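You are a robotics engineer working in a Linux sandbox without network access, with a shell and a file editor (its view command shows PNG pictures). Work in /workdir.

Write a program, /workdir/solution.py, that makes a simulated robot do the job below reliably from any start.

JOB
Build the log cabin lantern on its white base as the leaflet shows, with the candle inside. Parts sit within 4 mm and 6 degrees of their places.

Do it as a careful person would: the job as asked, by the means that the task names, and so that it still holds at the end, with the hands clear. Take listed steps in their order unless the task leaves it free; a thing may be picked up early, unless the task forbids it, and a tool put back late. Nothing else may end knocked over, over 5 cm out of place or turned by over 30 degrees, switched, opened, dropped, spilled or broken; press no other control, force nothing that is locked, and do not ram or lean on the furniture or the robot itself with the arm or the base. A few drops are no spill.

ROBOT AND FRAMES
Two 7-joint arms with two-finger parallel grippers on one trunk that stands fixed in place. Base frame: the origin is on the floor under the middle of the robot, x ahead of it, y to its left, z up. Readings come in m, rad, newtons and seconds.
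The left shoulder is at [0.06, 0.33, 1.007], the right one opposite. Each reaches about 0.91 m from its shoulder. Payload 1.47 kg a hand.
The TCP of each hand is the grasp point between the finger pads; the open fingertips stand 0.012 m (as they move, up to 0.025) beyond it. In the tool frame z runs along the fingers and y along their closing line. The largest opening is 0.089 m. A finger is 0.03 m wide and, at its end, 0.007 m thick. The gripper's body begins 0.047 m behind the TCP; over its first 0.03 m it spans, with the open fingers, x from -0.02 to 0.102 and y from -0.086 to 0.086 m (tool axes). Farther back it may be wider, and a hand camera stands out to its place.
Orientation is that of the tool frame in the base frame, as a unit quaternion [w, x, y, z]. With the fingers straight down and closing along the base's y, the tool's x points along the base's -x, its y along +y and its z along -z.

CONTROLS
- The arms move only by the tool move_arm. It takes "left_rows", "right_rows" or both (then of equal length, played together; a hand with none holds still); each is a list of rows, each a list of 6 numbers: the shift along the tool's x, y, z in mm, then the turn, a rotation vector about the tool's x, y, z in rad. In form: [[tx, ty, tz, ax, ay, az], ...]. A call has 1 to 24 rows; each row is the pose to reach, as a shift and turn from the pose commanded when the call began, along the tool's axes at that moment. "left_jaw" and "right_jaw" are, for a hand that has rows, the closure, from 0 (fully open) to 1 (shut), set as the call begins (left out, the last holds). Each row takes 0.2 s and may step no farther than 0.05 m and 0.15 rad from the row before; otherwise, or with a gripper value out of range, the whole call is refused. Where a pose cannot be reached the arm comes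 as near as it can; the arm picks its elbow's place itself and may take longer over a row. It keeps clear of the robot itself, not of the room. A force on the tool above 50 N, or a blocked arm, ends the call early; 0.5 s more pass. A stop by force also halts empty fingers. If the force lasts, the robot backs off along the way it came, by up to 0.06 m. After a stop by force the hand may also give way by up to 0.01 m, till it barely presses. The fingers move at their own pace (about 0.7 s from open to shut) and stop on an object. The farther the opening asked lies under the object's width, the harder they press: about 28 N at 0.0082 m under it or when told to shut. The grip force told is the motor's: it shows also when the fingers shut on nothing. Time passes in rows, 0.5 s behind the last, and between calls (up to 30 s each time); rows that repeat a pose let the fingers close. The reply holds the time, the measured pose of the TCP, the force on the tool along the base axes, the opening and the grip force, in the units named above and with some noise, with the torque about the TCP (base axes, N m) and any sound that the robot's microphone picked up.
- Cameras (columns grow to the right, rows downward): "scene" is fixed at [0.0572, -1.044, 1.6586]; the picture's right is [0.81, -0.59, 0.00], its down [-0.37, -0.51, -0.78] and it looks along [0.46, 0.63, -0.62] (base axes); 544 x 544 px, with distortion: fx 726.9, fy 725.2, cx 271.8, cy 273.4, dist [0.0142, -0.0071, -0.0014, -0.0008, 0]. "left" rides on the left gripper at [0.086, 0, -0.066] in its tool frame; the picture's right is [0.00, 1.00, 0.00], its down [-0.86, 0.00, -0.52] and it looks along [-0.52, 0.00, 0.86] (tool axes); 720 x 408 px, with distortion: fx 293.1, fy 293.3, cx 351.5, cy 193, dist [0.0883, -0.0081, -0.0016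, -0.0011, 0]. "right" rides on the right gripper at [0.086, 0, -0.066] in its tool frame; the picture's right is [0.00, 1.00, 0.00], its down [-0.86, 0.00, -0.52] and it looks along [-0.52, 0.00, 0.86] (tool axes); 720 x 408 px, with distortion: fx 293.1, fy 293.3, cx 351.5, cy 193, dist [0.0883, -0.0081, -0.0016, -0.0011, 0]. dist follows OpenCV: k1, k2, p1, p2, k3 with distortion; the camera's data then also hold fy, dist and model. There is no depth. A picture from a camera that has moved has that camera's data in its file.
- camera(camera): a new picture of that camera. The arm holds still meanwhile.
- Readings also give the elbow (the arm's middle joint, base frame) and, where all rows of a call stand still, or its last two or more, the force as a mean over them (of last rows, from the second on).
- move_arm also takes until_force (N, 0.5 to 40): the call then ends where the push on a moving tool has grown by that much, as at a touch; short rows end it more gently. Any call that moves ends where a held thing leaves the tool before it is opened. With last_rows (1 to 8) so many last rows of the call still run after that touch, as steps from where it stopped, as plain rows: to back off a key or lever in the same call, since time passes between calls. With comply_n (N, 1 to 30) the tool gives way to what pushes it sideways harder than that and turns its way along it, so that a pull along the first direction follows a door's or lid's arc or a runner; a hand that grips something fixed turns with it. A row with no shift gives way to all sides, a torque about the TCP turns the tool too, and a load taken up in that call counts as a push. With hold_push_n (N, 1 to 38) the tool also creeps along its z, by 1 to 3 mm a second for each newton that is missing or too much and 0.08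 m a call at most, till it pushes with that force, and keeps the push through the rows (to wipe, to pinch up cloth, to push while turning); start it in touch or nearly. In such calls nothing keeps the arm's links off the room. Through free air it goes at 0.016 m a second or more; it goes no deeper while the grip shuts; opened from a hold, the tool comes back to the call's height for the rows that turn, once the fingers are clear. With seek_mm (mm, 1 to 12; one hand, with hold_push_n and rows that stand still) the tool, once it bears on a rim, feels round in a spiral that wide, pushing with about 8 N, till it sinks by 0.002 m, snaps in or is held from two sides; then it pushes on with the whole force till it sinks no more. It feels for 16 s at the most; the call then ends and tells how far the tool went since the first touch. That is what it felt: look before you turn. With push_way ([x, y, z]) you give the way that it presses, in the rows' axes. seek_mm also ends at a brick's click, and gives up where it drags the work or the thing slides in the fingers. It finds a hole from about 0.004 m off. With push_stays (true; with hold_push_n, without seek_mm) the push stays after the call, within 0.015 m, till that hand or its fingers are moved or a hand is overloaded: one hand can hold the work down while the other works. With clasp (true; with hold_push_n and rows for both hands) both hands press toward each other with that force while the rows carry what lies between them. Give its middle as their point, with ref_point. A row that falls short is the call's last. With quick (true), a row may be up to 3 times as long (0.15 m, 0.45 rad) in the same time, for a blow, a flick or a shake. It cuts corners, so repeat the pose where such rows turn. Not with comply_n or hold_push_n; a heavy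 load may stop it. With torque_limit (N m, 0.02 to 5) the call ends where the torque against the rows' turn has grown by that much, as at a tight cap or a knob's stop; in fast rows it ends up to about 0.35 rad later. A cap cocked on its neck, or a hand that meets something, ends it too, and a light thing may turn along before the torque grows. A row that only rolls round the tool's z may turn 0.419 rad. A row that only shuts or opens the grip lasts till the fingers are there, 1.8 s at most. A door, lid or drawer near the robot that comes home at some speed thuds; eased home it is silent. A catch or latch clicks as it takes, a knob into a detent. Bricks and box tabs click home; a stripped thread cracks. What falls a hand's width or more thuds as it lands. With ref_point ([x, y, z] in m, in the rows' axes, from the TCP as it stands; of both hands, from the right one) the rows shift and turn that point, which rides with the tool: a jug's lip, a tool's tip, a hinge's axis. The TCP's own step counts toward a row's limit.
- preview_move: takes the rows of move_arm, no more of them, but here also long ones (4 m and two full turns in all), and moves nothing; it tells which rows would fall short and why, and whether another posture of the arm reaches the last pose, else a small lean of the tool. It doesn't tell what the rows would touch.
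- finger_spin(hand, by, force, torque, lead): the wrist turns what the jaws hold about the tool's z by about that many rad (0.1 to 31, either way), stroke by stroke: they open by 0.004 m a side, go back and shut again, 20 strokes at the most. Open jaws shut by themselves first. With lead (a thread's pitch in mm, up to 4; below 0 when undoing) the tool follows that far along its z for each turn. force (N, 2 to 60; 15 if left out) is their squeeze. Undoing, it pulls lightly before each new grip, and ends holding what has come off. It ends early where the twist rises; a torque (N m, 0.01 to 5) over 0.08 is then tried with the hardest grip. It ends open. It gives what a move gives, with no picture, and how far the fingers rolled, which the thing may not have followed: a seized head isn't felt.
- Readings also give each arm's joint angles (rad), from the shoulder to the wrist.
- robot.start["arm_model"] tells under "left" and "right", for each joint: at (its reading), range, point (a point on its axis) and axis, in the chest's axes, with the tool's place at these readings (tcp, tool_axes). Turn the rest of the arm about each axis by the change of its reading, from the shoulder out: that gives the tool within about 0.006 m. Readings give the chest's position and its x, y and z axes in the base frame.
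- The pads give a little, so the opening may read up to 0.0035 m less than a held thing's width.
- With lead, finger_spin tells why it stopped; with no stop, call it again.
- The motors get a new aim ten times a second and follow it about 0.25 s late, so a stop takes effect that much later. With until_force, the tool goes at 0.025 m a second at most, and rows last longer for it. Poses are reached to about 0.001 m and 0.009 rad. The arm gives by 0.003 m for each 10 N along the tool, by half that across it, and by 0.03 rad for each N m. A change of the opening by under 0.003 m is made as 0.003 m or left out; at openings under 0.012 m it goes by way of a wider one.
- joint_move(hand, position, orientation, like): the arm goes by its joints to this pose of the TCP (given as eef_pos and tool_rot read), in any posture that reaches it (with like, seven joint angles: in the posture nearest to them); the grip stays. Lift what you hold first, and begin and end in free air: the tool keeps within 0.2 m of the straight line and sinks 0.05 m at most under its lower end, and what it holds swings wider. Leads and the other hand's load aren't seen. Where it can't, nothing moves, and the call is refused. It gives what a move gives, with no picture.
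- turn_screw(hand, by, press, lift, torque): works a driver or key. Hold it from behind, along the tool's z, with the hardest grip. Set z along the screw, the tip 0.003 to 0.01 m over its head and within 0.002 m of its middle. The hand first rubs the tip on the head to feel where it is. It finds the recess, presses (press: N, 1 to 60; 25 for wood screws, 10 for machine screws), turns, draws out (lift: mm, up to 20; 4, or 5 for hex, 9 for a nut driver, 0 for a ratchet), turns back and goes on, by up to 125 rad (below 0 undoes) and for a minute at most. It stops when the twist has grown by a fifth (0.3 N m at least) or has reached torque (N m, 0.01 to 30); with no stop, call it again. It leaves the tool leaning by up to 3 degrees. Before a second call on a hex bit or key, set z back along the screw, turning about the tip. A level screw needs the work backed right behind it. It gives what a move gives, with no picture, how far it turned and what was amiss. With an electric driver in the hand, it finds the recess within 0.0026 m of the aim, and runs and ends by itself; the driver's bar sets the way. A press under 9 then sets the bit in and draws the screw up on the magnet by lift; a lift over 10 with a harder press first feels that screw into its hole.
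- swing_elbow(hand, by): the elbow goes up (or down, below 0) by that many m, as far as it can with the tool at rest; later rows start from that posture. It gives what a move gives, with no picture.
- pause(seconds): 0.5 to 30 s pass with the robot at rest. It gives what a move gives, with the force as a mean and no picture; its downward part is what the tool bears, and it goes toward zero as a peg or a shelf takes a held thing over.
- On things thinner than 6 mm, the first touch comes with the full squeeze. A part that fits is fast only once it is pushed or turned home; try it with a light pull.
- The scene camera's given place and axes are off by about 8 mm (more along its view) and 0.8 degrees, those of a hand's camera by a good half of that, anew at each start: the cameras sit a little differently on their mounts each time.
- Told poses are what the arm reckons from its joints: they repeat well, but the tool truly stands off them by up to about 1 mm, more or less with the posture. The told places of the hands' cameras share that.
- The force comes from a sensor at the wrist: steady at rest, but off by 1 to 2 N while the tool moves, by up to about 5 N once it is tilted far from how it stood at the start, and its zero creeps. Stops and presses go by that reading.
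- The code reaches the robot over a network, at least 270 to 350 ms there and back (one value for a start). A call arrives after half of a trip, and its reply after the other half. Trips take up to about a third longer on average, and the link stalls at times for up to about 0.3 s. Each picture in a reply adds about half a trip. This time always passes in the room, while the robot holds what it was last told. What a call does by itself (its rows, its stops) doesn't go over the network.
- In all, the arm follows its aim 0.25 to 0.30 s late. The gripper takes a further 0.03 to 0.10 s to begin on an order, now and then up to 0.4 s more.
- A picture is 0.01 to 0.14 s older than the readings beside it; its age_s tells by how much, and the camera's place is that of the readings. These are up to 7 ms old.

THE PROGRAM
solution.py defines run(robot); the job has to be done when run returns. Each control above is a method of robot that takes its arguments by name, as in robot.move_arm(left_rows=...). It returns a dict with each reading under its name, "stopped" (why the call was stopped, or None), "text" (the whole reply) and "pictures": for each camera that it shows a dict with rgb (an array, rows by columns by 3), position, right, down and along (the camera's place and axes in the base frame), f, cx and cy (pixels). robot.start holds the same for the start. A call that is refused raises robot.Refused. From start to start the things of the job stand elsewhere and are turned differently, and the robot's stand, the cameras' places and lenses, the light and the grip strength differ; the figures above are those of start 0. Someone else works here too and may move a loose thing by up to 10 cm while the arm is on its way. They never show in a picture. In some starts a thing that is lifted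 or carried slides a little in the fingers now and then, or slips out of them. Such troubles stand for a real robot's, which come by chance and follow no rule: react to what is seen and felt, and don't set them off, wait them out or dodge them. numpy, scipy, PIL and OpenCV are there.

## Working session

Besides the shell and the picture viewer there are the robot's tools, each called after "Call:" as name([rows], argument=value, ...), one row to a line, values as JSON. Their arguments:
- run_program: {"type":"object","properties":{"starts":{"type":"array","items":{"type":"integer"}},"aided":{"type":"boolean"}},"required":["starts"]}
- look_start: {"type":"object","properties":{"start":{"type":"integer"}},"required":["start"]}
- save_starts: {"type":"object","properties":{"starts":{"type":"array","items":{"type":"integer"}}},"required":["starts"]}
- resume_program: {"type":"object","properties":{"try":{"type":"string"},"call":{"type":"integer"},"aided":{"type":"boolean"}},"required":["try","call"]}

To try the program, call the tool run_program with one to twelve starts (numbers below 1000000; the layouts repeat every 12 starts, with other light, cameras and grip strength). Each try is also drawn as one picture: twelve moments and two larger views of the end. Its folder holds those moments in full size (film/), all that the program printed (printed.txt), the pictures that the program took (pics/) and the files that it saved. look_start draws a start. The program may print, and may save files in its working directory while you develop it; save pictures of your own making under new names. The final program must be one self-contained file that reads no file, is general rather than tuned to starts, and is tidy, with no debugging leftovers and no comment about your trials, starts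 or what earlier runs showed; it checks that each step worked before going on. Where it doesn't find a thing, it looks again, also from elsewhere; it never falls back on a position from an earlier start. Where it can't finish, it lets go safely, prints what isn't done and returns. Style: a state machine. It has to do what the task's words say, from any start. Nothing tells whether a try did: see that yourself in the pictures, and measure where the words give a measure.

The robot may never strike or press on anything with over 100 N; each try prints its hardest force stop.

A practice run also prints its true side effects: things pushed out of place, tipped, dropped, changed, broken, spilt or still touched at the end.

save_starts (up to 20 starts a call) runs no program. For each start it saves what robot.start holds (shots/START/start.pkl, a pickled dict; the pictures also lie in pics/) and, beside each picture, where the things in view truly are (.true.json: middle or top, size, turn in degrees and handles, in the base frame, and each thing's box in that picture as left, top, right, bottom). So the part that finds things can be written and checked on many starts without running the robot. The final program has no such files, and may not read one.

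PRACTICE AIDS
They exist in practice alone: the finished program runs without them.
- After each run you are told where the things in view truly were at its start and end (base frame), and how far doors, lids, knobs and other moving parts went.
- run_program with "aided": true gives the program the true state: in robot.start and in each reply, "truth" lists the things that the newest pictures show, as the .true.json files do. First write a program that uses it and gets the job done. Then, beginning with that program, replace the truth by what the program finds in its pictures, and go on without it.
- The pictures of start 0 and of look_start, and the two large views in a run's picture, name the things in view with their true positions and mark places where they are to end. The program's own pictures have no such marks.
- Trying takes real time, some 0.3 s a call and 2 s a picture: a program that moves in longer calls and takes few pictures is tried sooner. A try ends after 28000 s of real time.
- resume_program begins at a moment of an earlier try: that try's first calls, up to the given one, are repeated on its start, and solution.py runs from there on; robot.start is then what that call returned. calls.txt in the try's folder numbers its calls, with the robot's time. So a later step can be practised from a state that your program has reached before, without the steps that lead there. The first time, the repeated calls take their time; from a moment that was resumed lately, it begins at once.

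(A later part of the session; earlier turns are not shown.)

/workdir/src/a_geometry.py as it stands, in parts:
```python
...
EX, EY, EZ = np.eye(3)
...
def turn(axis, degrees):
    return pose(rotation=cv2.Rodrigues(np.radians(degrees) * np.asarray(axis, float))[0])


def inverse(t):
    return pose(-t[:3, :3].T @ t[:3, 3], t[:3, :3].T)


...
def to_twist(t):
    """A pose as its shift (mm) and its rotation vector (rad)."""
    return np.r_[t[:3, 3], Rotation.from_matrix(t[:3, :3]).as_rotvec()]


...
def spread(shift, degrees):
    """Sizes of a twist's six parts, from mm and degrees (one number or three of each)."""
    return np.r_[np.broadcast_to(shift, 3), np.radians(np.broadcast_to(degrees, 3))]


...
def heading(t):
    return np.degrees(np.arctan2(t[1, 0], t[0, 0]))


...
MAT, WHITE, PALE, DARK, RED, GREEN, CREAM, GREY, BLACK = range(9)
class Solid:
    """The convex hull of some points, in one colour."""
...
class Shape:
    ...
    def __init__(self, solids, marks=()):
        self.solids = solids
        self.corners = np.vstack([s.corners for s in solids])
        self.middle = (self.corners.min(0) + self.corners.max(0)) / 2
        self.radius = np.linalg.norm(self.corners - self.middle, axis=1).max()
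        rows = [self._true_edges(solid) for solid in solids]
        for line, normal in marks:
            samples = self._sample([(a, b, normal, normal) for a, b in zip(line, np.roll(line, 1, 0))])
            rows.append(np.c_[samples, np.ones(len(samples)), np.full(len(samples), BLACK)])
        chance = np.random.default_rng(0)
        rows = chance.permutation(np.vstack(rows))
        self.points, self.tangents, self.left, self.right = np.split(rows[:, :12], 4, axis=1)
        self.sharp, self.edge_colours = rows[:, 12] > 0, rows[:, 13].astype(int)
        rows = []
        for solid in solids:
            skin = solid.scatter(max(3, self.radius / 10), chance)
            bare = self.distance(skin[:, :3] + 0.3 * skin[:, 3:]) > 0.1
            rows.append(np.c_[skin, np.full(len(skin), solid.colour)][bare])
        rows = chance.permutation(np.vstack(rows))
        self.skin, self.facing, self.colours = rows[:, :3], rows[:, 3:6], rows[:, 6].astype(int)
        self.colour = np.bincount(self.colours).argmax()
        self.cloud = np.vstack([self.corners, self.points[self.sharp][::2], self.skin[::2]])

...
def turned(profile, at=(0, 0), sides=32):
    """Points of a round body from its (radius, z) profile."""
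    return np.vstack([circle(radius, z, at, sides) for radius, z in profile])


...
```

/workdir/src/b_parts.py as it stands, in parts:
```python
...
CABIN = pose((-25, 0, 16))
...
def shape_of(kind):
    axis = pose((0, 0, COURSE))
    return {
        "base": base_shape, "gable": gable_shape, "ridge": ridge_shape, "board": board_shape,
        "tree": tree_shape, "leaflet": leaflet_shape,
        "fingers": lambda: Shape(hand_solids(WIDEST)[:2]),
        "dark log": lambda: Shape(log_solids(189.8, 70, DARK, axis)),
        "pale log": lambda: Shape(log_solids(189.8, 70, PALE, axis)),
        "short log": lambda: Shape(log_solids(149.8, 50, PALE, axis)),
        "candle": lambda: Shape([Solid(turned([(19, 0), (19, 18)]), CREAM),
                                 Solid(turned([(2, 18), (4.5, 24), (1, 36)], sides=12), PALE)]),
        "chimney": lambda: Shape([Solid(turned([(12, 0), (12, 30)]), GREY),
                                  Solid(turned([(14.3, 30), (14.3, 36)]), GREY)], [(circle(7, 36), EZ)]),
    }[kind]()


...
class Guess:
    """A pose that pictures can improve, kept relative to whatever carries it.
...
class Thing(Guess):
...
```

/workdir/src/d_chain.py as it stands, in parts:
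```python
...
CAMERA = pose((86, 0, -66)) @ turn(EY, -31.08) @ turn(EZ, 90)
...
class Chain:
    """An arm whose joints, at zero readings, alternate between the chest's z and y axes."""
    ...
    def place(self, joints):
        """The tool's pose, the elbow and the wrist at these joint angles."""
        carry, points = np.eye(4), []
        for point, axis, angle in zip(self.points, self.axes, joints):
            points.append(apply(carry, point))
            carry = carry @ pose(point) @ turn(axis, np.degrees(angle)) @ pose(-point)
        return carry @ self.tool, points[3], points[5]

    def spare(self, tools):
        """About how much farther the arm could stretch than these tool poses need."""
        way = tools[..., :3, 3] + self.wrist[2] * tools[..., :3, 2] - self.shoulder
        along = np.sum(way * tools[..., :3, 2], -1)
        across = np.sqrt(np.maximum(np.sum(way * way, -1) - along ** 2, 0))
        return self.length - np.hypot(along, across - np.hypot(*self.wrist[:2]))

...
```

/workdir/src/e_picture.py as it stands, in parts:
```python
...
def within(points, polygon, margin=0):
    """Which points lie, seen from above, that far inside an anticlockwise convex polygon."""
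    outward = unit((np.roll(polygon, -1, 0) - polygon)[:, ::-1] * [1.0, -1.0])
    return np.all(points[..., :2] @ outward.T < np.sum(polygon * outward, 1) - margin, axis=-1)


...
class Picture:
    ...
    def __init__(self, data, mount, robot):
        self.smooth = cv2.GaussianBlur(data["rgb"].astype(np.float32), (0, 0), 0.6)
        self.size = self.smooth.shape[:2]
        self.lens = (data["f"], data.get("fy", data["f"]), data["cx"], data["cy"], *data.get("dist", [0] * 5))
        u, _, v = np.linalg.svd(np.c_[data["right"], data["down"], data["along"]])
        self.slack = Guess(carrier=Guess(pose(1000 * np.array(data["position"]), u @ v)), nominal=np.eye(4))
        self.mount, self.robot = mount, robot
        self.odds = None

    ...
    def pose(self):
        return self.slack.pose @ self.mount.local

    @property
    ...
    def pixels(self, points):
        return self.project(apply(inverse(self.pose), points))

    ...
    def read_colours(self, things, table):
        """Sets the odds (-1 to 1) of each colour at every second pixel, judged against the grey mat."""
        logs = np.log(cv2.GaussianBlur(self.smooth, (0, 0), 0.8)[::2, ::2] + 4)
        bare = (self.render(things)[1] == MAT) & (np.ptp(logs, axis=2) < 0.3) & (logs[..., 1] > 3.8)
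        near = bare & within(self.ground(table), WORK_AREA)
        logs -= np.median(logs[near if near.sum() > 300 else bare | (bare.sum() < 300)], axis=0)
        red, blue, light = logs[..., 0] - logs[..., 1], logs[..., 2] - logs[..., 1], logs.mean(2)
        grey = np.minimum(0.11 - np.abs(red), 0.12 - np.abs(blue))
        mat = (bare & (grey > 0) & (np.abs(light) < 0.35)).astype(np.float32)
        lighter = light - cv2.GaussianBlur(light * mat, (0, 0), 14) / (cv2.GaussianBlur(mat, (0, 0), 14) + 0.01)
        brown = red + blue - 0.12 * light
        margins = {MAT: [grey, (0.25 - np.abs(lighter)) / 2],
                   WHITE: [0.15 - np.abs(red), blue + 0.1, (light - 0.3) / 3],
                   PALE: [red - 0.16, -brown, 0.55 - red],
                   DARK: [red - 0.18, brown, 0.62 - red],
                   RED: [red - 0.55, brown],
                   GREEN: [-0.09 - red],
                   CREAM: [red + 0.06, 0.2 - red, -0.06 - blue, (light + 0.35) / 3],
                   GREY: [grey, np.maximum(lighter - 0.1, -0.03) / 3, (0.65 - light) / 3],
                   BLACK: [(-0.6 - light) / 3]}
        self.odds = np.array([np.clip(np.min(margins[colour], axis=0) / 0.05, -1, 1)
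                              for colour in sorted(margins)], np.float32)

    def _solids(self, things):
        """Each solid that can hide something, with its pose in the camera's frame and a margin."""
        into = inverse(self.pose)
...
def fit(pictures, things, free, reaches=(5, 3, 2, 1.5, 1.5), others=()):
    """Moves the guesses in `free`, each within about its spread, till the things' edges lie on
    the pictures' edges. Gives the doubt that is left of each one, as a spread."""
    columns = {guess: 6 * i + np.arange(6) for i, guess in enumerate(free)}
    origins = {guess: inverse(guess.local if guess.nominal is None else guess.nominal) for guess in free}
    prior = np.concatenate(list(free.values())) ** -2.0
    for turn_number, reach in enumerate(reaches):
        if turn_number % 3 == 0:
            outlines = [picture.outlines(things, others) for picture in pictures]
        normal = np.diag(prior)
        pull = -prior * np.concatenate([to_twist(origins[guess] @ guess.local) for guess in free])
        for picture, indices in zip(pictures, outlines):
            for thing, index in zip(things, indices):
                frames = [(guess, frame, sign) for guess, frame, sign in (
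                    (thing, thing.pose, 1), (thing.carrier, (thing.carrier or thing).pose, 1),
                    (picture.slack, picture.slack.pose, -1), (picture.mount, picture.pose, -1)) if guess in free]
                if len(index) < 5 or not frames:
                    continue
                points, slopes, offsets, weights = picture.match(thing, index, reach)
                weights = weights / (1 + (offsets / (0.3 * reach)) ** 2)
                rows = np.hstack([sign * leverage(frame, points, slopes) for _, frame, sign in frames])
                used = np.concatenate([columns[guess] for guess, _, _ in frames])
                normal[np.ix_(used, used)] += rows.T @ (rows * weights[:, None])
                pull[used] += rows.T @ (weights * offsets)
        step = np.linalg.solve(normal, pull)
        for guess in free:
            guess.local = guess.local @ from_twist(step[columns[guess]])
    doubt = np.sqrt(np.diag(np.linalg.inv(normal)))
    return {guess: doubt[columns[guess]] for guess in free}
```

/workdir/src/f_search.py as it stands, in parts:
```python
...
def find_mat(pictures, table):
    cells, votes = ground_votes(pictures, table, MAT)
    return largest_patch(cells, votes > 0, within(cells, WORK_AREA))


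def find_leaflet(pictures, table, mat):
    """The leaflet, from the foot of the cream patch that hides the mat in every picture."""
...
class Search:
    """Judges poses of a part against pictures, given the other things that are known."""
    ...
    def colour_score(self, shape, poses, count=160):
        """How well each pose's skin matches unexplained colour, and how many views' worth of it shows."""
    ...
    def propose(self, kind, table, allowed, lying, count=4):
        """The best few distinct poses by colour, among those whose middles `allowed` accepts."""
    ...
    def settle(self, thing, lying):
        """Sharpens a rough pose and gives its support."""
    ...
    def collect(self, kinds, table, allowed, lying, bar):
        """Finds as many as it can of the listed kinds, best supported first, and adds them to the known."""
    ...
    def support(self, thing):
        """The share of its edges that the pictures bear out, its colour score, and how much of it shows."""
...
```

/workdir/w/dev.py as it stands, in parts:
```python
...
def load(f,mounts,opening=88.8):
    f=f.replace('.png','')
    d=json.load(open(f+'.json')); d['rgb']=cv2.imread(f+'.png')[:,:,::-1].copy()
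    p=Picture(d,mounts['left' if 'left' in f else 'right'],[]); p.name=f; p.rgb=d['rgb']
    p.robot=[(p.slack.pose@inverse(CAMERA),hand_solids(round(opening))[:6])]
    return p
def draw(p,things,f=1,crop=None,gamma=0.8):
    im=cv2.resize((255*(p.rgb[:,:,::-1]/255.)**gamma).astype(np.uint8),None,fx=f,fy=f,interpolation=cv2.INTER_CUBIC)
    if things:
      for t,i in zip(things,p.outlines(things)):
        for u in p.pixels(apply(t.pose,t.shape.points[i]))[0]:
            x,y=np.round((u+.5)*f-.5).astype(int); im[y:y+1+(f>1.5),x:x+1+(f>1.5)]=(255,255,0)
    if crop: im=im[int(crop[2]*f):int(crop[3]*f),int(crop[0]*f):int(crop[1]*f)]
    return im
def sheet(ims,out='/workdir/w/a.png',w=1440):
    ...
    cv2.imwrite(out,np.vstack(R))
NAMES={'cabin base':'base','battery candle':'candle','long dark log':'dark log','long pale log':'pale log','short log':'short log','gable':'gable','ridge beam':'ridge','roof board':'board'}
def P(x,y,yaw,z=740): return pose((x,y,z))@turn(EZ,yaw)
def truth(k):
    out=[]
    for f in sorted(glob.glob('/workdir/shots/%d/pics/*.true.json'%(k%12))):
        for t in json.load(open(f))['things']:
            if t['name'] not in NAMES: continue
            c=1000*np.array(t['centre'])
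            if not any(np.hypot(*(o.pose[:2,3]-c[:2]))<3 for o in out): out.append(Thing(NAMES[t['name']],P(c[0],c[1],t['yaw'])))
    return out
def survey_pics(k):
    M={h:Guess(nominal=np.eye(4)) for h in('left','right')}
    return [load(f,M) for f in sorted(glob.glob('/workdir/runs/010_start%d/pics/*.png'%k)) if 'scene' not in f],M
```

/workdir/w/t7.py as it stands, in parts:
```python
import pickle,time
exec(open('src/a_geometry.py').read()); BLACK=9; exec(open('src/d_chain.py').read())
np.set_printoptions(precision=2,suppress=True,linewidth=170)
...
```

View /workdir/w/a.png

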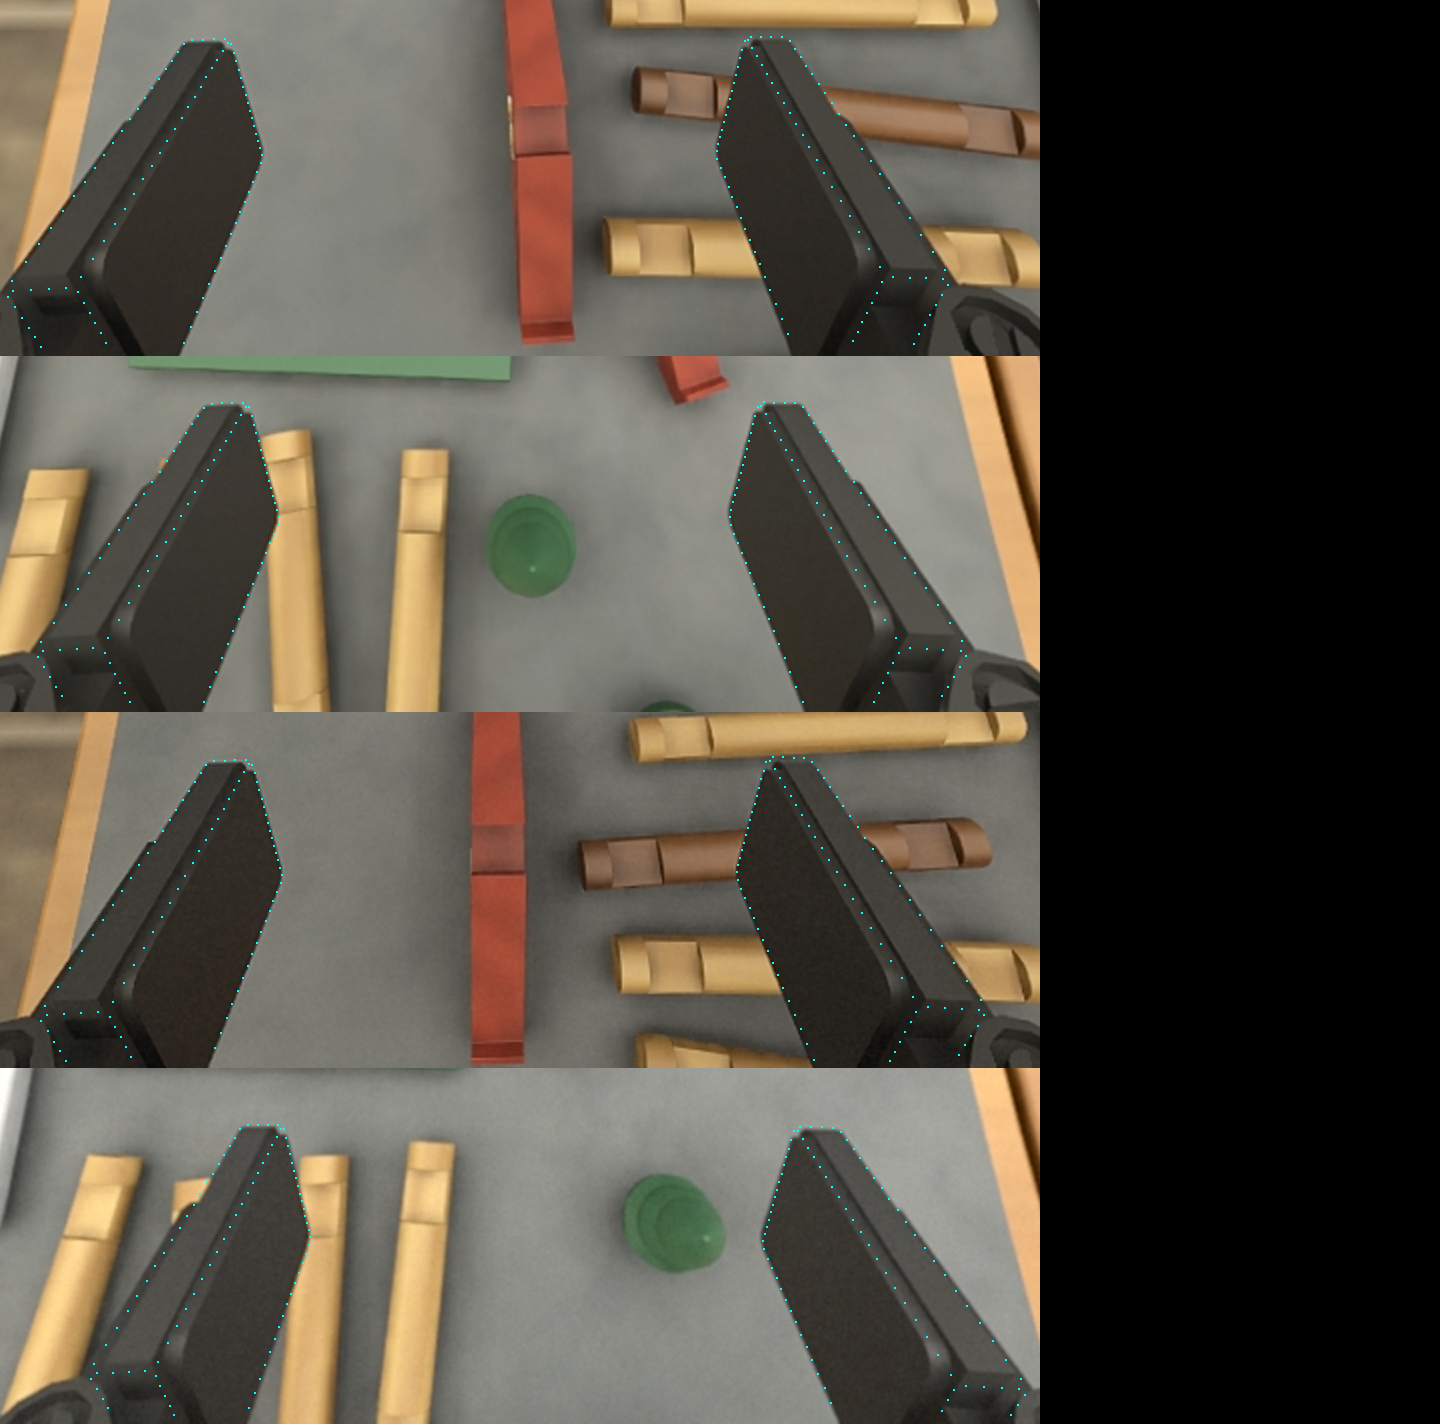

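```bash
cd /workdir && sed -i 's/Shape(hand_solids(WIDEST)\[:2\])/Shape(hand_solids(WIDEST)[:4])/' src/b_parts.py && cat > w/t11.py <<'E'
exec(open('/workdir/w/dev.py').read())
S=pickle.load(open('w/sur.pkl','rb')); ims=[]
def calerr(m,M): return [(to_twist(inverse(m[h])@M[h].local)*[1,1,1,57,57,57]).round(1) for h in M]
E=[]
for k in map(int,sys.argv[1:]):
    V,M=survey_pics(k); m,sl,bs=S[k]
    for v in V: v.read_colours([],740)
    for h,i in(('left',(2,3,4)),('right',(5,6,7))):
        vs=[V[j] for j in i]
        for v in vs[1:2]:
          F=Thing('fingers',v.robot[0][0]); r=v.robot; v.robot=[]
          fit([v],[F],{M[h]:spread(4,.01)},(40,30,20,12,8,4,3)); v.robot=r
        d=to_twist(CAMERA@m[h]@inverse(M[h].local)@inverse(CAMERA))*[1,1,1,57,57,57]; E.append(d)
    mat=find_mat(V,740); T=truth(k); ok=lambda x:within(x,mat)
    base=Thing('base',Search(V,[]).propose('base',740,ok,'upright',1)[0])
    fit(V,[base],{base:spread((8,8,.3),(.05,.05,3))},(12,8,6))
    free={m:spread(4,.5) for m in M.values()}; free[base]=spread((8,8,.3),(.05,.05,3))
    free.update({v.slack:spread(.5,.06) for v in V}); fit(V,[base],free,(6,5,4,3,2,1.5))
    print(k,*calerr(m,M),E[-2][:3],E[-1][:3])
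print(np.mean(E,0),np.std(E,0))
E
python3 w/t11.py 12 13 14 15 16 17 18 19 20 21 22 23
```

```text
12 [-0.9 -1.6  1.  -0.2  0.1 -0.1] [ 1.3 -1.3  0.8 -0.1 -0.1  0. ] [ 0.01  0.12 -1.03] [ 0.55  0.85 -2.86]
13 [-1.1 -1.2  0.2 -0.1  0.1 -0.1] [ 1.2 -1.8  0.4 -0.1 -0.1 -0. ] [ 0.05  0.53 -0.42] [ 0.41  0.43 -1.8 ]
14 [-5.  -0.4  1.9 -0.3  1.1  0.4] [-2.7 -0.9  0.9 -0.   0.4 -0.6] [ 0.24  0.09 -0.97] [ 0.54  0.24 -2.11]
15 [-0.8 -1.4  1.4 -0.1  0.1 -0.1] [ 1.1 -0.8  1.5 -0.1 -0.1  0. ] [ 0.    0.07 -0.39] [ 0.83  0.08 -3.14]
16 [-3.2 -4.1  1.  -0.1  0.3 -0.1] [-0.  -3.9 -0.  -0.   0.2 -0.1] [-0.05 -0.15 -1.21] [ 0.66  0.51 -2.12]
17 [-1.7 -0.8  1.5 -0.1  0.2 -0. ] [ 0.  -1.4  0.8 -0.1  0.   0. ] [ 0.14  0.37 -1.31] [ 0.8   0.31 -1.97]
18 [-2.6 -1.8  1.8 -0.2  0.3  0. ] [ 0.6 -1.9  0.3 -0.2  0.   0.1] [ 0.45  1.46 -0.51] [ 0.72  0.77 -1.92]
19 [-1.2 -1.8  0.5 -0.2  0.1 -0.1] [ 1.6 -2.   0.2 -0.2 -0.1  0. ] [ 0.12  0.01 -0.49] [-0.05 -0.16 -1.76]
20 [-1.6 -2.2 -0.6 -0.2  0.2 -0. ] [ 0.7 -1.8 -0.3 -0.2 -0.1  0. ] [-0.11  0.39 -0.97] [ 0.33  0.11 -1.86]
21 [-1.3 -2.  -0.2 -0.2  0.2 -0.1] [ 0.7 -0.7 -0.4 -0.  -0.1  0.1] [-0.26  0.07 -0.77] [ 0.59  0.43 -2.21]
22 [-0.9 -0.9 -0.6 -0.1  0.1 -0.1] [-0.3 -1.7 -1.  -0.   0.1 -0.1] [ 0.36  0.15 -1.25] [ 0.6   0.32 -1.96]
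23 [-1.6 -1.2  1.  -0.1  0.2 -0. ] [ 0.7 -1.2  0.3 -0.1 -0.   0.1] [-0.03  0.11 -0.9 ] [-0.52  0.23 -1.26]
[ 0.27  0.31 -1.47  0.09  0.03  0.03] [0.35 0.34 0.73 0.27 0.29 0.25]
```

```bash
cd /workdir && python3 - <<'E'
exec(open('/workdir/w/dev.py').read())
for k in range(0,12,2):
    s=pickle.load(open('shots/%d/start.pkl'%k,'rb'))
    for h in('left','right'):
        T=pose(1000*np.array(s[h+'_eef_pos']),Rotation.from_quat(np.roll(s[h+'_tool_rot'],-1)).as_matrix()); d=s['pictures'][h]
        C=pose(1000*np.array(d['position']),np.c_[d['right'],d['down'],d['along']])
        print(k,h,to_twist(inverse(T)@C@inverse(CAMERA))*[1,1,1,57,57,57],end=' ')
    print()
print(s.keys(), d.keys())
E
python3 - <<'E'
s=open('/workdir/src/e_picture.py').read()
s=s.replace('''self.slack = Guess(carrier=Guess(pose(1000 * np.array(data["position"]), u @ v)), nominal=np.eye(4))''','''self.told = pose(1000 * np.array(data["position"]), u @ v) @ inverse(CAMERA)
        self.slack = Guess(carrier=Guess(self.told), nominal=np.eye(4))''')
s=s.replace('''        return self.slack.pose @ self.mount.local
''','''        return self.slack.pose @ self.mount.local @ CAMERA
''')
s=s.replace('''(picture.slack, picture.slack.pose, -1), (picture.mount, picture.pose, -1)) if guess in free]''','''(picture.slack, picture.slack.pose, -1),
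                    (picture.mount, picture.slack.pose @ picture.mount.local, -1)) if guess in free]''')
open('/workdir/src/e_picture.py','w').write(s)
s=open('/workdir/w/dev.py').read()
s=s.replace("p.slack.pose@inverse(CAMERA)","p.told")
open('/workdir/w/dev.py','w').write(s)
E
cat > w/t10.py <<'E'
exec(open('/workdir/w/dev.py').read())
S=pickle.load(open('w/sur.pkl','rb')); ims=[]; out={}
def calerr(m,M): return [(to_twist(CAMERA@inverse(m[h])@inverse(CAMERA)@M[h].local)*[1,1,1,57,57,57]).round(1) for h in M]
for k in map(int,sys.argv[1:]):
    t0=time.process_time()
    V,M=survey_pics(k); m,sl,bs=S[k]
    for v in V: v.read_colours([],740)
    for h,v in(('left',V[3]),('right',V[6])):
        F=Thing('fingers',v.told); r=v.robot; v.robot=[]
        fit([v],[F],{M[h]:spread(4,.01)},(40,30,20,12,8,4,3)); v.robot=r; M[h].nominal=M[h].local
    mat=find_mat(V,740); T=truth(k); ok=lambda x:within(x,mat)
    base=Thing('base',Search(V,[]).propose('base',740,ok,'upright',1)[0])
    fit(V,[base],{base:spread((8,8,.3),(.05,.05,3))},(12,8,6))
    free={m:spread((.1,.1,.5),.5) for m in M.values()}; free[base]=spread((8,8,.3),(.05,.05,3))
    fit(V,[base],free,(6,5,4,3,2))
    free.update({v.slack:spread(.5,.06) for v in V}); 
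    leaf=find_leaflet(V,740,mat); l0=leaf.pose
    se=Search(V,[base]); c=np.array([l0@pose((0,y,0)) for y in range(-200,201,4)])
    leaf.put(c[se.colour_score(leaf.shape,c,2500)[0].argmax()])
    fit(V,[leaf],{leaf:spread((10,10,.1),(.1,.1,3))},(12,8,5,4,3))
    se=Search(V,[base,leaf])
    print(k,'cal',*calerr(m,M),'t%.1f'%(time.process_time()-t0),end=' ')
    kinds=['board','board','gable','gable','ridge','dark log','dark log']+['pale log']*4+['short log']*4+['tree','tree','candle','chimney']
    for bar in(.55,.55,.5,.45):
        for t in se.collect(kinds,740,ok,'upright',bar): kinds.remove(t.kind)
        print('left',len(kinds),end=' ')
        B=[t for t in se.known if t is not leaf]
        free.update({b:spread((2,2,.1),(.05,.05,2)) for b in B}); free.update({m:spread((.4,.4,1.5),.5) for m in M.values()})
        fit(V,B,free,(4,3,2,1.5)); se=Search(V,se.known)
        if not kinds or kinds==['chimney']: break
    e=[min([np.linalg.norm(o.pose[:3,3]-t.pose[:3,3]) for t in B if o.kind==t.kind]+[999]) for o in T]
    su=[Search(V,[o for o in se.known if o is not t]).support(t) for t in B if t.kind=='chimney']
    print(kinds,'maxerr %.1f t%.1f'%(max(e),time.process_time()-t0),*['%.2f %.2f %.1f'%(s.edges,s.colour,s.seen) for s in su])
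    ims+=[draw(V[i],se.known)[:204] for i in(3,)]
    out[k]=({h:M[h].local for h in M},[v.slack.local for v in V],[(b.kind,b.pose) for b in se.known],mat)
sheet(ims); pickle.dump(out,open('w/sur_%s.pkl'%sys.argv[1],'wb'))
E
export OMP_NUM_THREADS=1 OPENBLAS_NUM_THREADS=1; python3 w/t10.py 12 13 14 15 16 17 > w/o1.txt & python3 w/t10.py 18 19 20 21 22 23 > w/o2.txt; wait; cat w/o1.txt w/o2.txt
```

```text
0 left [ 0.31 -0.34 -0.9   0.04  0.    0.06] 0 right [ 0.57 -0.22 -0.24  0.   -0.03  0.03] 
2 left [ 0.41  0.79 -1.78 -0.02 -0.1   0.02] 2 right [ 0.19  0.13 -0.02 -0.04 -0.13 -0.02] 
4 left [ 0.42  0.24 -0.99 -0.03 -0.06 -0.07] 4 right [ 0.32  0.23 -0.01  0.02 -0.07 -0.08] 
6 left [ 0.04  0.3   0.56  0.06  0.04 -0.09] 6 right [ 0.77 -0.27 -0.03  0.03 -0.02 -0.04] 
8 left [-0.4  -0.47 -1.03  0.01 -0.08  0.04] 8 right [ 0.16  0.04 -0.08  0.04 -0.12  0.03] 
10 left [ 0.81  0.15 -1.41 -0.01 -0.08 -0.  ] 10 right [ 0.48 -0.05 -0.12 -0.   -0.01  0.04] 
dict_keys(['stopped', 'text', 't', 'left_eef_pos', 'left_tool_rot', 'left_force', 'left_wrist_torque', 'left_grip_width', 'left_gripper_force', 'left_joint angles', 'left_elbow', 'right_eef_pos', 'right_tool_rot', 'right_force', 'right_wrist_torque', 'right_grip_width', 'right_gripper_force', 'right_joint angles', 'right_elbow', 'chest position', 'chest axes', 'pictures', 'arm_model']) dict_keys(['position', 'right', 'down', 'along', 'f', 'cx', 'cy', 'fy', 'dist', 'model', 'age_s', 'rgb'])
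12 cal [-0.1 -0.4  1.4 -0.1 -0.  -0. ] [-0.6 -0.4  0.7 -0.   0.1 -0.1] t1.7 left 8 left 1 ['chimney'] maxerr 2.1 t16.9
13 cal [ 0.  -0.5  0.7 -0.1 -0.1 -0.1] [-0.4 -0.3  0.3 -0.1  0.1 -0. ] t1.6 left 7 left 2 left 1 ['chimney'] maxerr 1.5 t17.6
14 cal [-0.2 -0.1  0.7 -0.7 -0.3  0.1] [-0.6 -0.2  2.3  0.1 -0.  -0.7] t1.4 left 17 left 14 left 10 left 4 ['dark log', 'pale log', 'pale log', 'short log'] maxerr 169.6 t30.0 0.72 0.39 1.1
15 cal [-0.  -0.   1.8 -0.  -0.1 -0.1] [-0.8  0.   1.4 -0.   0.  -0. ] t1.6 left 10 left 4 left 2 left 1 ['chimney'] maxerr 2.0 t21.3
16 cal [-0.  -0.   0.3  0.1  0.1 -0. ] [-0.6 -0.3  1.  -0.1  0.3 -0.1] t1.4 left 10 left 2 left 1 ['chimney'] maxerr 1.6 t18.0
17 cal [-0.3 -0.3  1.1 -0.  -0.  -0. ] [-0.6 -0.3  1.2 -0.1  0.   0. ] t1.3 left 5 left 2 left 1 ['chimney'] maxerr 1.4 t15.5
18 cal [-0.5 -1.5  2.  -0.3 -0.  -0.1] [-0.6 -0.5  0.5 -0.2  0.1  0.1] t1.7 left 7 left 1 ['chimney'] maxerr 1.1 t16.2
19 cal [-0.  -0.   0.9  0.  -0.  -0.1] [ 0.1  0.3  0.5  0.  -0.   0. ] t1.6 left 4 left 1 left 0 [] maxerr 1.9 t16.7 0.74 0.18 3.4
20 cal [ 0.1 -0.4  0.5 -0.1 -0.   0. ] [-0.2 -0.   1.   0.   0.   0. ] t1.5 left 8 left 3 left 1 ['chimney'] maxerr 1.2 t18.1
21 cal [ 0.2 -0.3  0.5 -0.1 -0.  -0. ] [-0.6 -0.2  0.  -0.   0.2  0. ] t1.4 left 8 left 5 left 2 left 1 ['chimney'] maxerr 1.4 t18.9
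22 cal [-0.3 -0.1  0.8 -0.   0.   0. ] [-0.3 -0.3  1.  -0.   0.1 -0. ] t1.5 left 6 left 1 ['chimney'] maxerr 1.3 t14.2
23 cal [ 0.1 -0.3  0.6 -0.   0.  -0. ] [ 0.6 -0.1  0.6  0.  -0.1  0. ] t1.4 left 5 left 1 ['chimney'] maxerr 1.2 t13.6
```

```bash
cd /workdir && cat > w/t11.py <<'E'
exec(open('/workdir/w/dev.py').read())
S=pickle.load(open('w/sur.pkl','rb')); ims=[]
def calerr(m,M): return [(to_twist(CAMERA@inverse(m[h])@inverse(CAMERA)@M[h].local)*[1,1,1,57,57,57]).round(1) for h in M]
for k in map(int,sys.argv[1:]):
    V,M=survey_pics(k); m,sl,bs=S[k]
    for v in V: v.read_colours([],740)
    for h,v in(('left',V[3]),('right',V[6])):
        F=Thing('fingers',v.told); r=v.robot; v.robot=[]
        fit([v],[F],{M[h]:spread(4,.01)},(40,30,20,12,8,4,3)); v.robot=r; M[h].nominal=M[h].local
    mat=find_mat(V,740); T=truth(k); ok=lambda x:within(x,mat); tb=[t for t in T if t.kind=='base'][0]
    base=Thing('base',Search(V,[]).propose('base',740,ok,'upright',1)[0])
    def rep(): print(k,*calerr(m,M),to_twist(inverse(tb.pose)@base.pose)*[1,1,1,57,57,57])
    rep()
    fit(V,[base],{base:spread((8,8,.3),(.05,.05,3))},(12,8,6)); rep()
    free={m:spread((.1,.1,.5),.5) for m in M.values()}; free[base]=spread((8,8,.3),(.05,.05,3))
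    fit(V,[base],free,(6,5,4,3,2)); rep()
    ims=[draw(V[i],[base],2,c) for i,c in((4,(260,620,20,280)),(7,(20,380,20,280)))]
sheet(ims)
E
python3 w/t11.py 14
```

```text
14 [-0.3 -0.1  1.  -0.7 -0.3 -0.1] [-0.6 -0.2  2.1 -0.1  0.  -0.3] [-5.93 13.26  0.    0.    0.   26.94]
14 [-0.3 -0.1  1.  -0.7 -0.3 -0.1] [-0.6 -0.2  2.1 -0.1  0.  -0.3] [-4.91 12.19  0.22 -0.05  0.01 23.71]
14 [-0.2 -0.1  0.7 -0.7 -0.3  0.1] [-0.6 -0.2  2.3  0.1 -0.  -0.7] [-4.01  9.98  0.12 -0.05  0.01 23.37]
```

View /workdir/w/a.png

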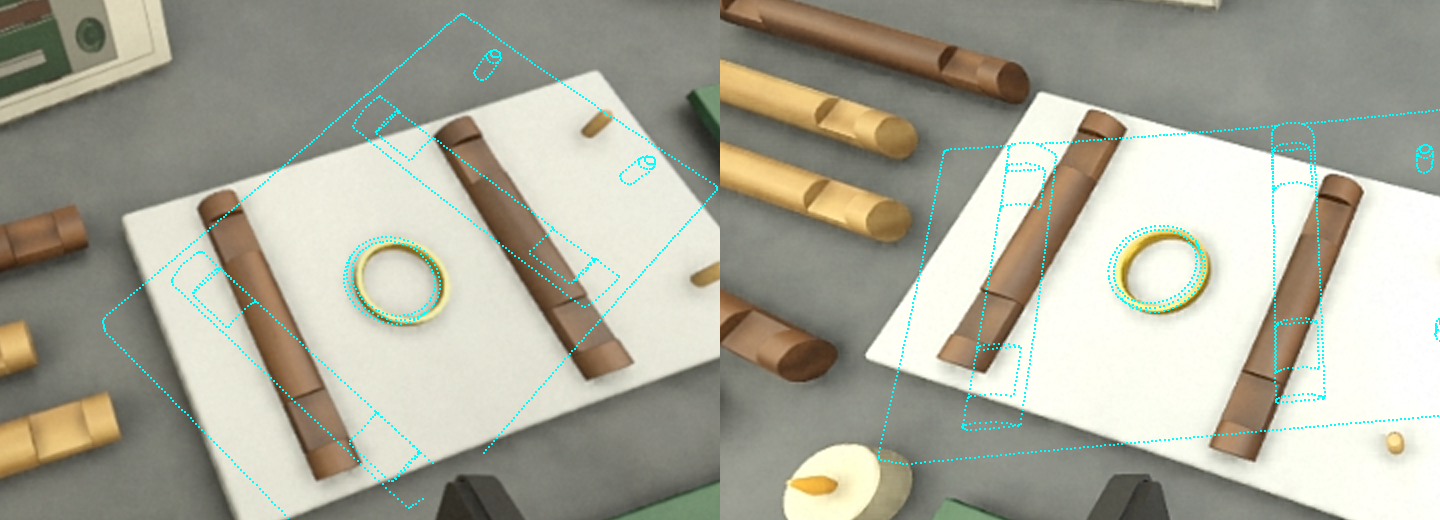

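```bash
cd /workdir && cat > w/t12.py <<'E'
exec(open('/workdir/w/dev.py').read())
S={**pickle.load(open('w/sur_12.pkl','rb')),**pickle.load(open('w/sur_18.pkl','rb'))}; ims=[]
for k in map(int,sys.argv[1:]):
    V,M=survey_pics(k); m,sl,bs,mat=S[k]
    for h in M: M[h].local=m[h]
    for v,s in zip(V,sl): v.slack.local=s
    K=[Thing(a,b) for a,b in bs if a!='chimney']
    for v in V: v.read_colours([],740)
    se=Search(V,K)
    ok=lambda x:within(x,mat)
    c=[Thing('chimney',p) for p in se.propose('chimney',740,ok,'upright',4)]
    print(k,[(t.pose[:2,3].round(),round(su.edges,2),round(su.colour,2)) for t in c for su in [se.settle(t,'upright')]])
    v=V[3]; u=v.pixels(np.array([860,400,760.]))[0]; cr=(u[0]-90,u[0]+90,max(0,u[1]-70),u[1]+70)
    ims.append(draw(v,c,2,cr))
    v.rgb=cv2.resize((127+127*v.odds[[DARK,GREY,MAT]]).transpose(1,2,0).astype(np.uint8),None,fx=2,fy=2)
    ims.append(draw(v,[],2,cr))
sheet(ims)
E
python3 w/t12.py 12 13 15 16 17 18 20 21
```

```text
12 [(array([958., 281.]), np.float64(0.04), np.float64(0.63)), (array([969., 269.]), np.float64(0.01), np.float64(0.61)), (array([949., 280.]), np.float64(0.03), np.float64(0.61)), (array([978., 261.]), np.float64(0.05), np.float64(0.58))]
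13 [(array([993.,  -3.]), np.float64(0.09), np.float64(0.8)), (array([1005.,    8.]), np.float64(0.06), np.float64(0.82)), (array([981.,   1.]), np.float64(0.09), np.float64(0.79)), (array([963.,   4.]), np.float64(0.08), np.float64(0.77))]
15 [(array([ 996., -144.]), np.float64(0.01), np.float64(0.85)), (array([ 974., -146.]), np.float64(0.0), np.float64(0.82)), (array([ 998., -144.]), np.float64(0.02), np.float64(0.84)), (array([ 996., -154.]), np.float64(0.02), np.float64(0.81))]
16 [(array([994., 330.]), np.float64(0.04), np.float64(0.65)), (array([1007.,  331.]), np.float64(0.0), np.float64(0.65)), (array([1023.,  318.]), np.float64(0.01), np.float64(0.61)), (array([1039.,  307.]), np.float64(0.05), np.float64(0.59))]
17 [(array([1051.,  -46.]), np.float64(0.21), np.float64(0.68)), (array([1055.,  -44.]), np.float64(0.22), np.float64(0.68)), (array([1032.,  -49.]), np.float64(0.15), np.float64(0.7)), (array([1024.,  -50.]), np.float64(0.11), np.float64(0.7))]
18 [(array([ 982., -122.]), np.float64(0.01), np.float64(0.74)), (array([1003., -119.]), np.float64(0.06), np.float64(0.7)), (array([1000., -130.]), np.float64(0.09), np.float64(0.66)), (array([ 970., -122.]), np.float64(0.04), np.float64(0.7))]
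20 [(array([1049.,  -14.]), np.float64(0.05), np.float64(0.74)), (array([1053.,  -14.]), np.float64(0.08), np.float64(0.74)), (array([1028.,  -18.]), np.float64(0.05), np.float64(0.69)), (array([1013.,  -17.]), np.float64(0.05), np.float64(0.65))]
21 [(array([1058., -183.]), np.float64(0.05), np.float64(0.84)), (array([1055., -181.]), np.float64(0.04), np.float64(0.85)), (array([1022., -182.]), np.float64(0.02), np.float64(0.79)), (array([1060., -181.]), np.float64(0.06), np.float64(0.85))]
```

View /workdir/w/a.png

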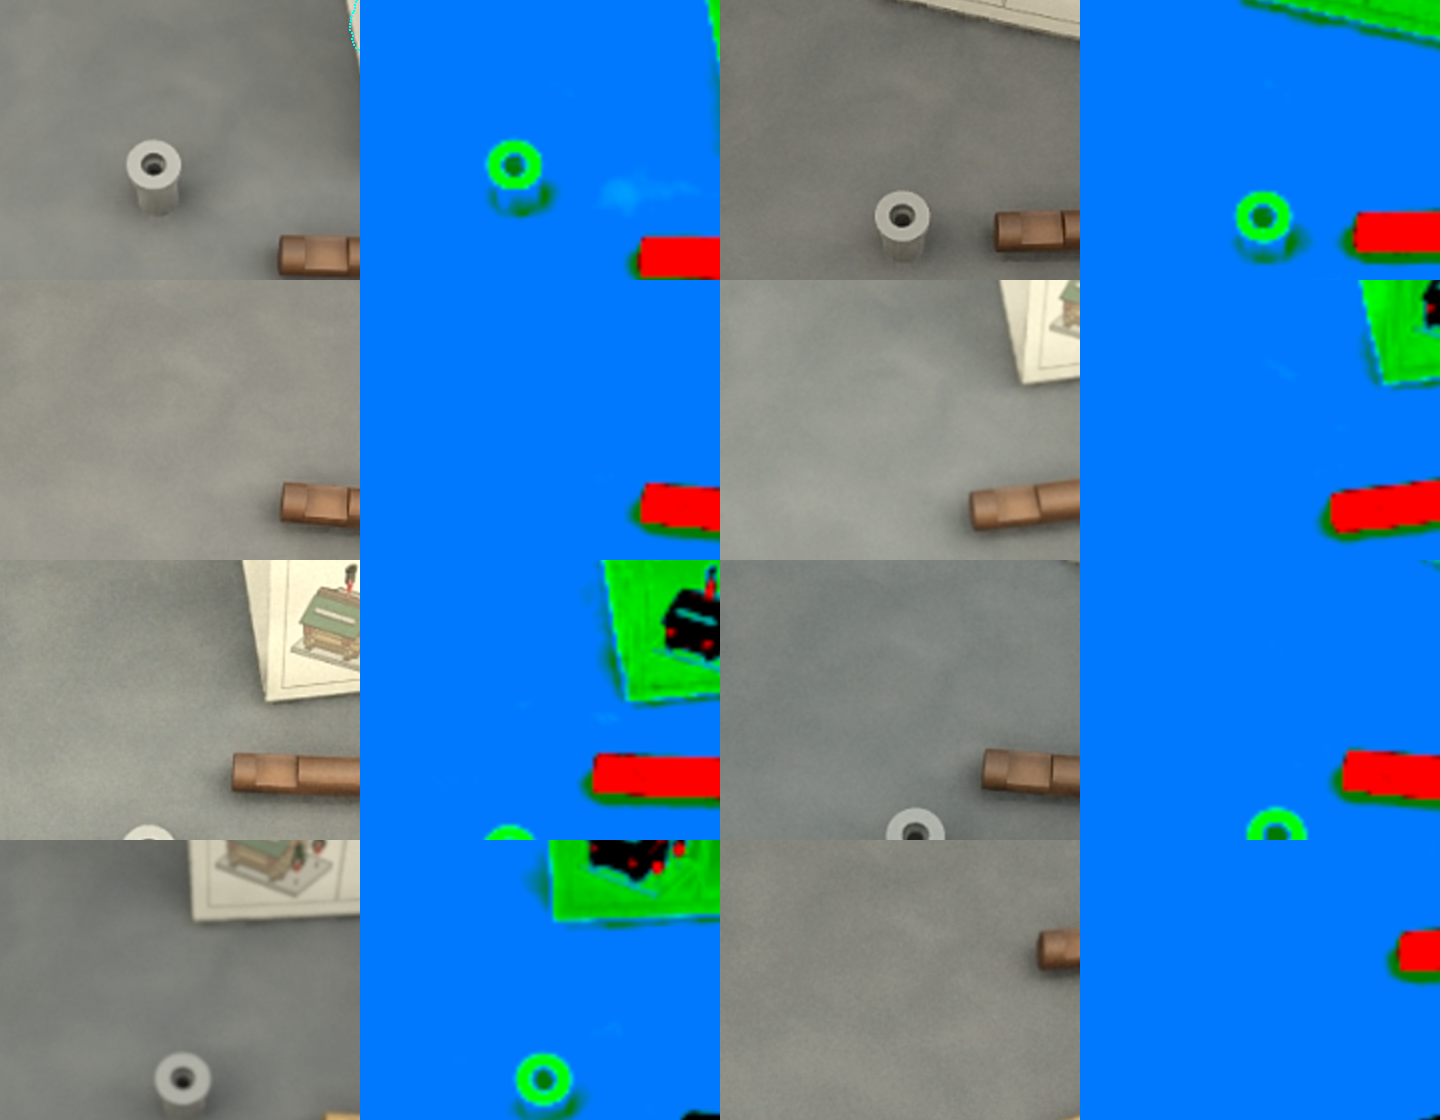

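```bash
cd /workdir && python3 - <<'E'
s=open('src/e_picture.py').read()
s=s.replace('''                              for colour in sorted(margins)], np.float32)
''','''                              for colour in sorted(margins)], np.float32)
        patches = ndimage.label(self.odds[[GREY, CREAM, WHITE]].max(0) > 0)[0]
        self.odds[GREY][(patches > 0) & (np.bincount(patches.ravel())[patches] > 2000)] = -0.2
''')
open('src/e_picture.py','w').write(s)
s=open('src/b_parts.py').read()
s=s.replace("Solid(turned([(12, 0), (12, 30)]), GREY)","Solid(turned([(12, 0), (12, 30)]), MAT)")
open('src/b_parts.py','w').write(s)
s=open('src/a_geometry.py').read()
s=s.replace("self.colour = np.bincount(self.colours).argmax()","self.colour = np.bincount(self.colours[self.colours != MAT]).argmax()")
open('src/a_geometry.py','w').write(s)
E
python3 w/t12.py 12 13 15 16 17 18 20 21 | sed 's/np.float64//g; s/array//g' | cut -c1-120
cat > w/t13.py <<'E'
exec(open('/workdir/w/dev.py').read())
for k in range(12):
    s=pickle.load(open('shots/%d/start.pkl'%k,'rb'))
    chest=pose(1000*np.array(s['chest position']),np.array(s['chest axes']).T)
    C={h:Chain(s['arm_model'][h],chest,g) for h,g in(('left',1),('right',-1))}
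    if k==0: print(C['left'].length,C['left'].wrist,C['left'].shoulder,C['left'].range.T)
    T=truth(k); base=[t for t in T if t.kind=='base'][0]
    def need(place,xs=(0,),zc=10.8,leans=range(-60,61,10)):
        for r in range(0,60,5):
            best=max((c.spare(place@pose((x,0,zc))@turn(EX,180+sg*r)@turn(EY,l)@pose((0,0,-16))),h[0],x,l) for h,c in C.items() for sg in(1,-1) for l in leans for x in xs)
            if best[0]>8: return '%d:%s%d,%d(%d)'%(r,best[1],best[2],best[3],best[0])
    cab=base.pose@CABIN; sg=1 if cab[0,1]>0 else -1
    print(k,C['left'].shoulder.round(),base.pose[:2,3].round(),round(heading(base.pose)),'far',need(cab@pose((0,50*sg,0))),need(cab@pose((0,50*sg,0)),(-40,40)),'top',need(cab@pose((0,50*sg,43.2)),(-40,40)),'ridge',need(cab@pose((0,0,105.4)),(-35,35),15),
      '| logs',[(round(t.pose[0,3]),t.kind[0],need(t.pose,(-40,0,40))) for t in T if t.kind[-3:]=='log' and t.pose[0,3]>740],[(t.pose[:2,3].round(),round(heading(t.pose)),need(t.pose,(-35,35))) for t in T if t.kind=='ridge'])
E
python3 w/t13.py | sed 's/array//g'
```

```text
12 [(([835., 414.]), (0.75), (0.35)), (([835., 414.]), (0.76), (0.36)), (([831., 411.]), (0.22), (0.35)), (([832., 415.]
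13 [(([953., -24.]), (0.03), (0.32)), (([974., -27.]), (0.04), (0.26)), (([806., 400.]), (0.45), (0.25)), (([963., -23.]
15 [(([739., 381.]), (0.79), (0.35)), (([ 998., -182.]), (0.08), (0.32)), (([735., 385.]), (0.16), (0.25)), (([737., 379
16 [(([736., 371.]), (0.77), (0.29)), (([737., 372.]), (0.48), (0.32)), (([734., 374.]), (0.21), (0.26)), (([736., 372.]
17 [(([1009.,  -71.]), (0.09), (0.23)), (([759., 415.]), (0.34), (0.32)), (([761., 415.]), (0.74), (0.32)), (([1021.,  -
18 [(([774., 392.]), (0.75), (0.34)), (([ 966., -159.]), (0.05), (0.35)), (([777., 398.]), (0.11), (0.25)), (([ 998., -1
20 [(([1055.,  -32.]), (0.09), (0.24)), (([1049.,  -27.]), (0.06), (0.23)), (([1026.,  -24.]), (0.02), (0.18)), (([792.,
21 [(([735., 414.]), (0.77), (0.5)), (([1057., -203.]), (0.06), (0.31)), (([1027., -198.]), (0.01), (0.33)), (([1060., -
648.7429179798348 [ -76.04   -0.04 -246.81] [  59.93  329.98 1007.1 ] [[-3.05 -2.02 -3.05 -0.05 -3.05 -1.66 -3.05]
 [ 3.05  2.06  3.05  3.16  3.05  3.11  3.05]]
0 [  60.  330. 1007.] [710. -48.] -88 far 0:l0,60(11) 0:l-40,50(19) top 0:l-40,60(25) ridge 0:l-35,60(77) | logs [(792, 'd', '5:l-40,10(13)'), (747, 'p', '0:l-40,20(39)')] [(([ 918., -340.]), -83, '40:r-35,10(13)')]
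1 [  60.  330. 1007.] [712. -46.] -88 far 0:l0,60(10) 0:l-40,50(18) top 0:l-40,60(24) ridge 0:l-35,60(76) | logs [(810, 'd', '10:l-40,10(21)'), (750, 'p', '0:l0,10(30)')] [(([ 886., -344.]), -106, '25:r35,-20(14)')]
2 [  60.  330. 1007.] [726. -54.] -89 far 10:r0,-40(23) 5:r40,-40(14) top 5:r40,-40(15) ridge 0:l-35,60(56) | logs [(807, 'd', '10:l-40,10(21)'), (755, 'p', '0:l-40,10(28)')] [(([ 845., -361.]), -112, '10:r35,-30(13)')]
3 [  60.  330. 1007.] [712. -29.] -92 far 0:r0,-60(12) 0:r40,-50(20) top 0:r40,-60(24) ridge 0:r35,-60(77) | logs [(807, 'd', '10:l0,0(17)'), (751, 'p', '0:l-40,10(34)')] [(([ 881., -338.]), -81, '25:r-35,10(12)')]
4 [  60.  330. 1007.] [717. -36.] -91 far 5:r0,-50(18) 0:r40,-50(12) top 0:r40,-60(16) ridge 0:r35,-60(68) | logs [(822, 'd', '10:l-40,20(19)'), (751, 'p', '0:l-40,10(33)')] [(([ 916., -255.]), -109, '30:r35,-30(8)')]
5 [  60.  330. 1007.] [716. -31.] -87 far 0:l0,60(13) 0:l-40,50(21) top 0:l-40,60(26) ridge 0:l-35,60(78) | logs [(816, 'd', '10:l-40,0(11)'), (745, 'p', '0:l-40,10(40)')] [(([ 918., -303.]), -56, '25:r-35,40(13)')]
6 [  60.  330. 1007.] [738. -25.] -87 far 10:l0,50(16) 5:l-40,50(13) top 5:l-40,50(17) ridge 0:l-35,60(57) | logs [(815, 'd', '10:l0,0(10)'), (754, 'p', '0:l40,20(29)')] [(([ 829., -323.]), -93, '15:r35,0(21)')]
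7 [  60.  330. 1007.] [721. -65.] -91 far 5:r0,-50(19) 0:r40,-50(11) top 0:r40,-50(14) ridge 0:r35,-60(67) | logs [(819, 'd', '15:l40,0(21)'), (750, 'p', '0:l-40,20(44)')] [(([ 877., -295.]), -69, '20:r-35,20(12)')]
8 [  60.  330. 1007.] [721. -50.] -92 far 5:r0,-50(20) 0:r40,-50(13) top 0:r40,-60(17) ridge 0:r35,-60(70) | logs [(863, 'd', '25:l-40,20(21)'), (761, 'p', '0:l0,10(17)')] [(([ 879., -287.]), -66, '20:r-35,30(15)')]
9 [  60.  330. 1007.] [716. -47.] -91 far 0:r0,-50(8) 0:r40,-50(14) top 0:r40,-50(18) ridge 0:r35,-60(71) | logs [(897, 'd', '30:l-40,10(8)'), (792, 'p', '0:l-40,50(49)')] [(([ 860., -292.]), -90, '20:r35,0(9)')]
10 [  60.  330. 1007.] [707. -30.] -90 far 0:r0,-50(11) 0:r40,-50(18) top 0:r40,-60(21) ridge 0:r35,-60(74) | logs [(803, 'd', '5:l-40,20(15)'), (751, 'p', '0:l-40,10(33)')] [(([ 877., -289.]), -67, '20:r-35,30(15)')]
11 [  60.  330. 1007.] [712. -53.] -89 far 5:r0,-40(21) 0:l-40,50(12) top 0:l-40,60(18) ridge 0:l-35,60(70) | logs [(828, 'd', '5:l-40,40(16)'), (751, 'p', '0:l-40,10(33)')] [(([ 854., -336.]), -88, '20:r-35,0(15)')]
```

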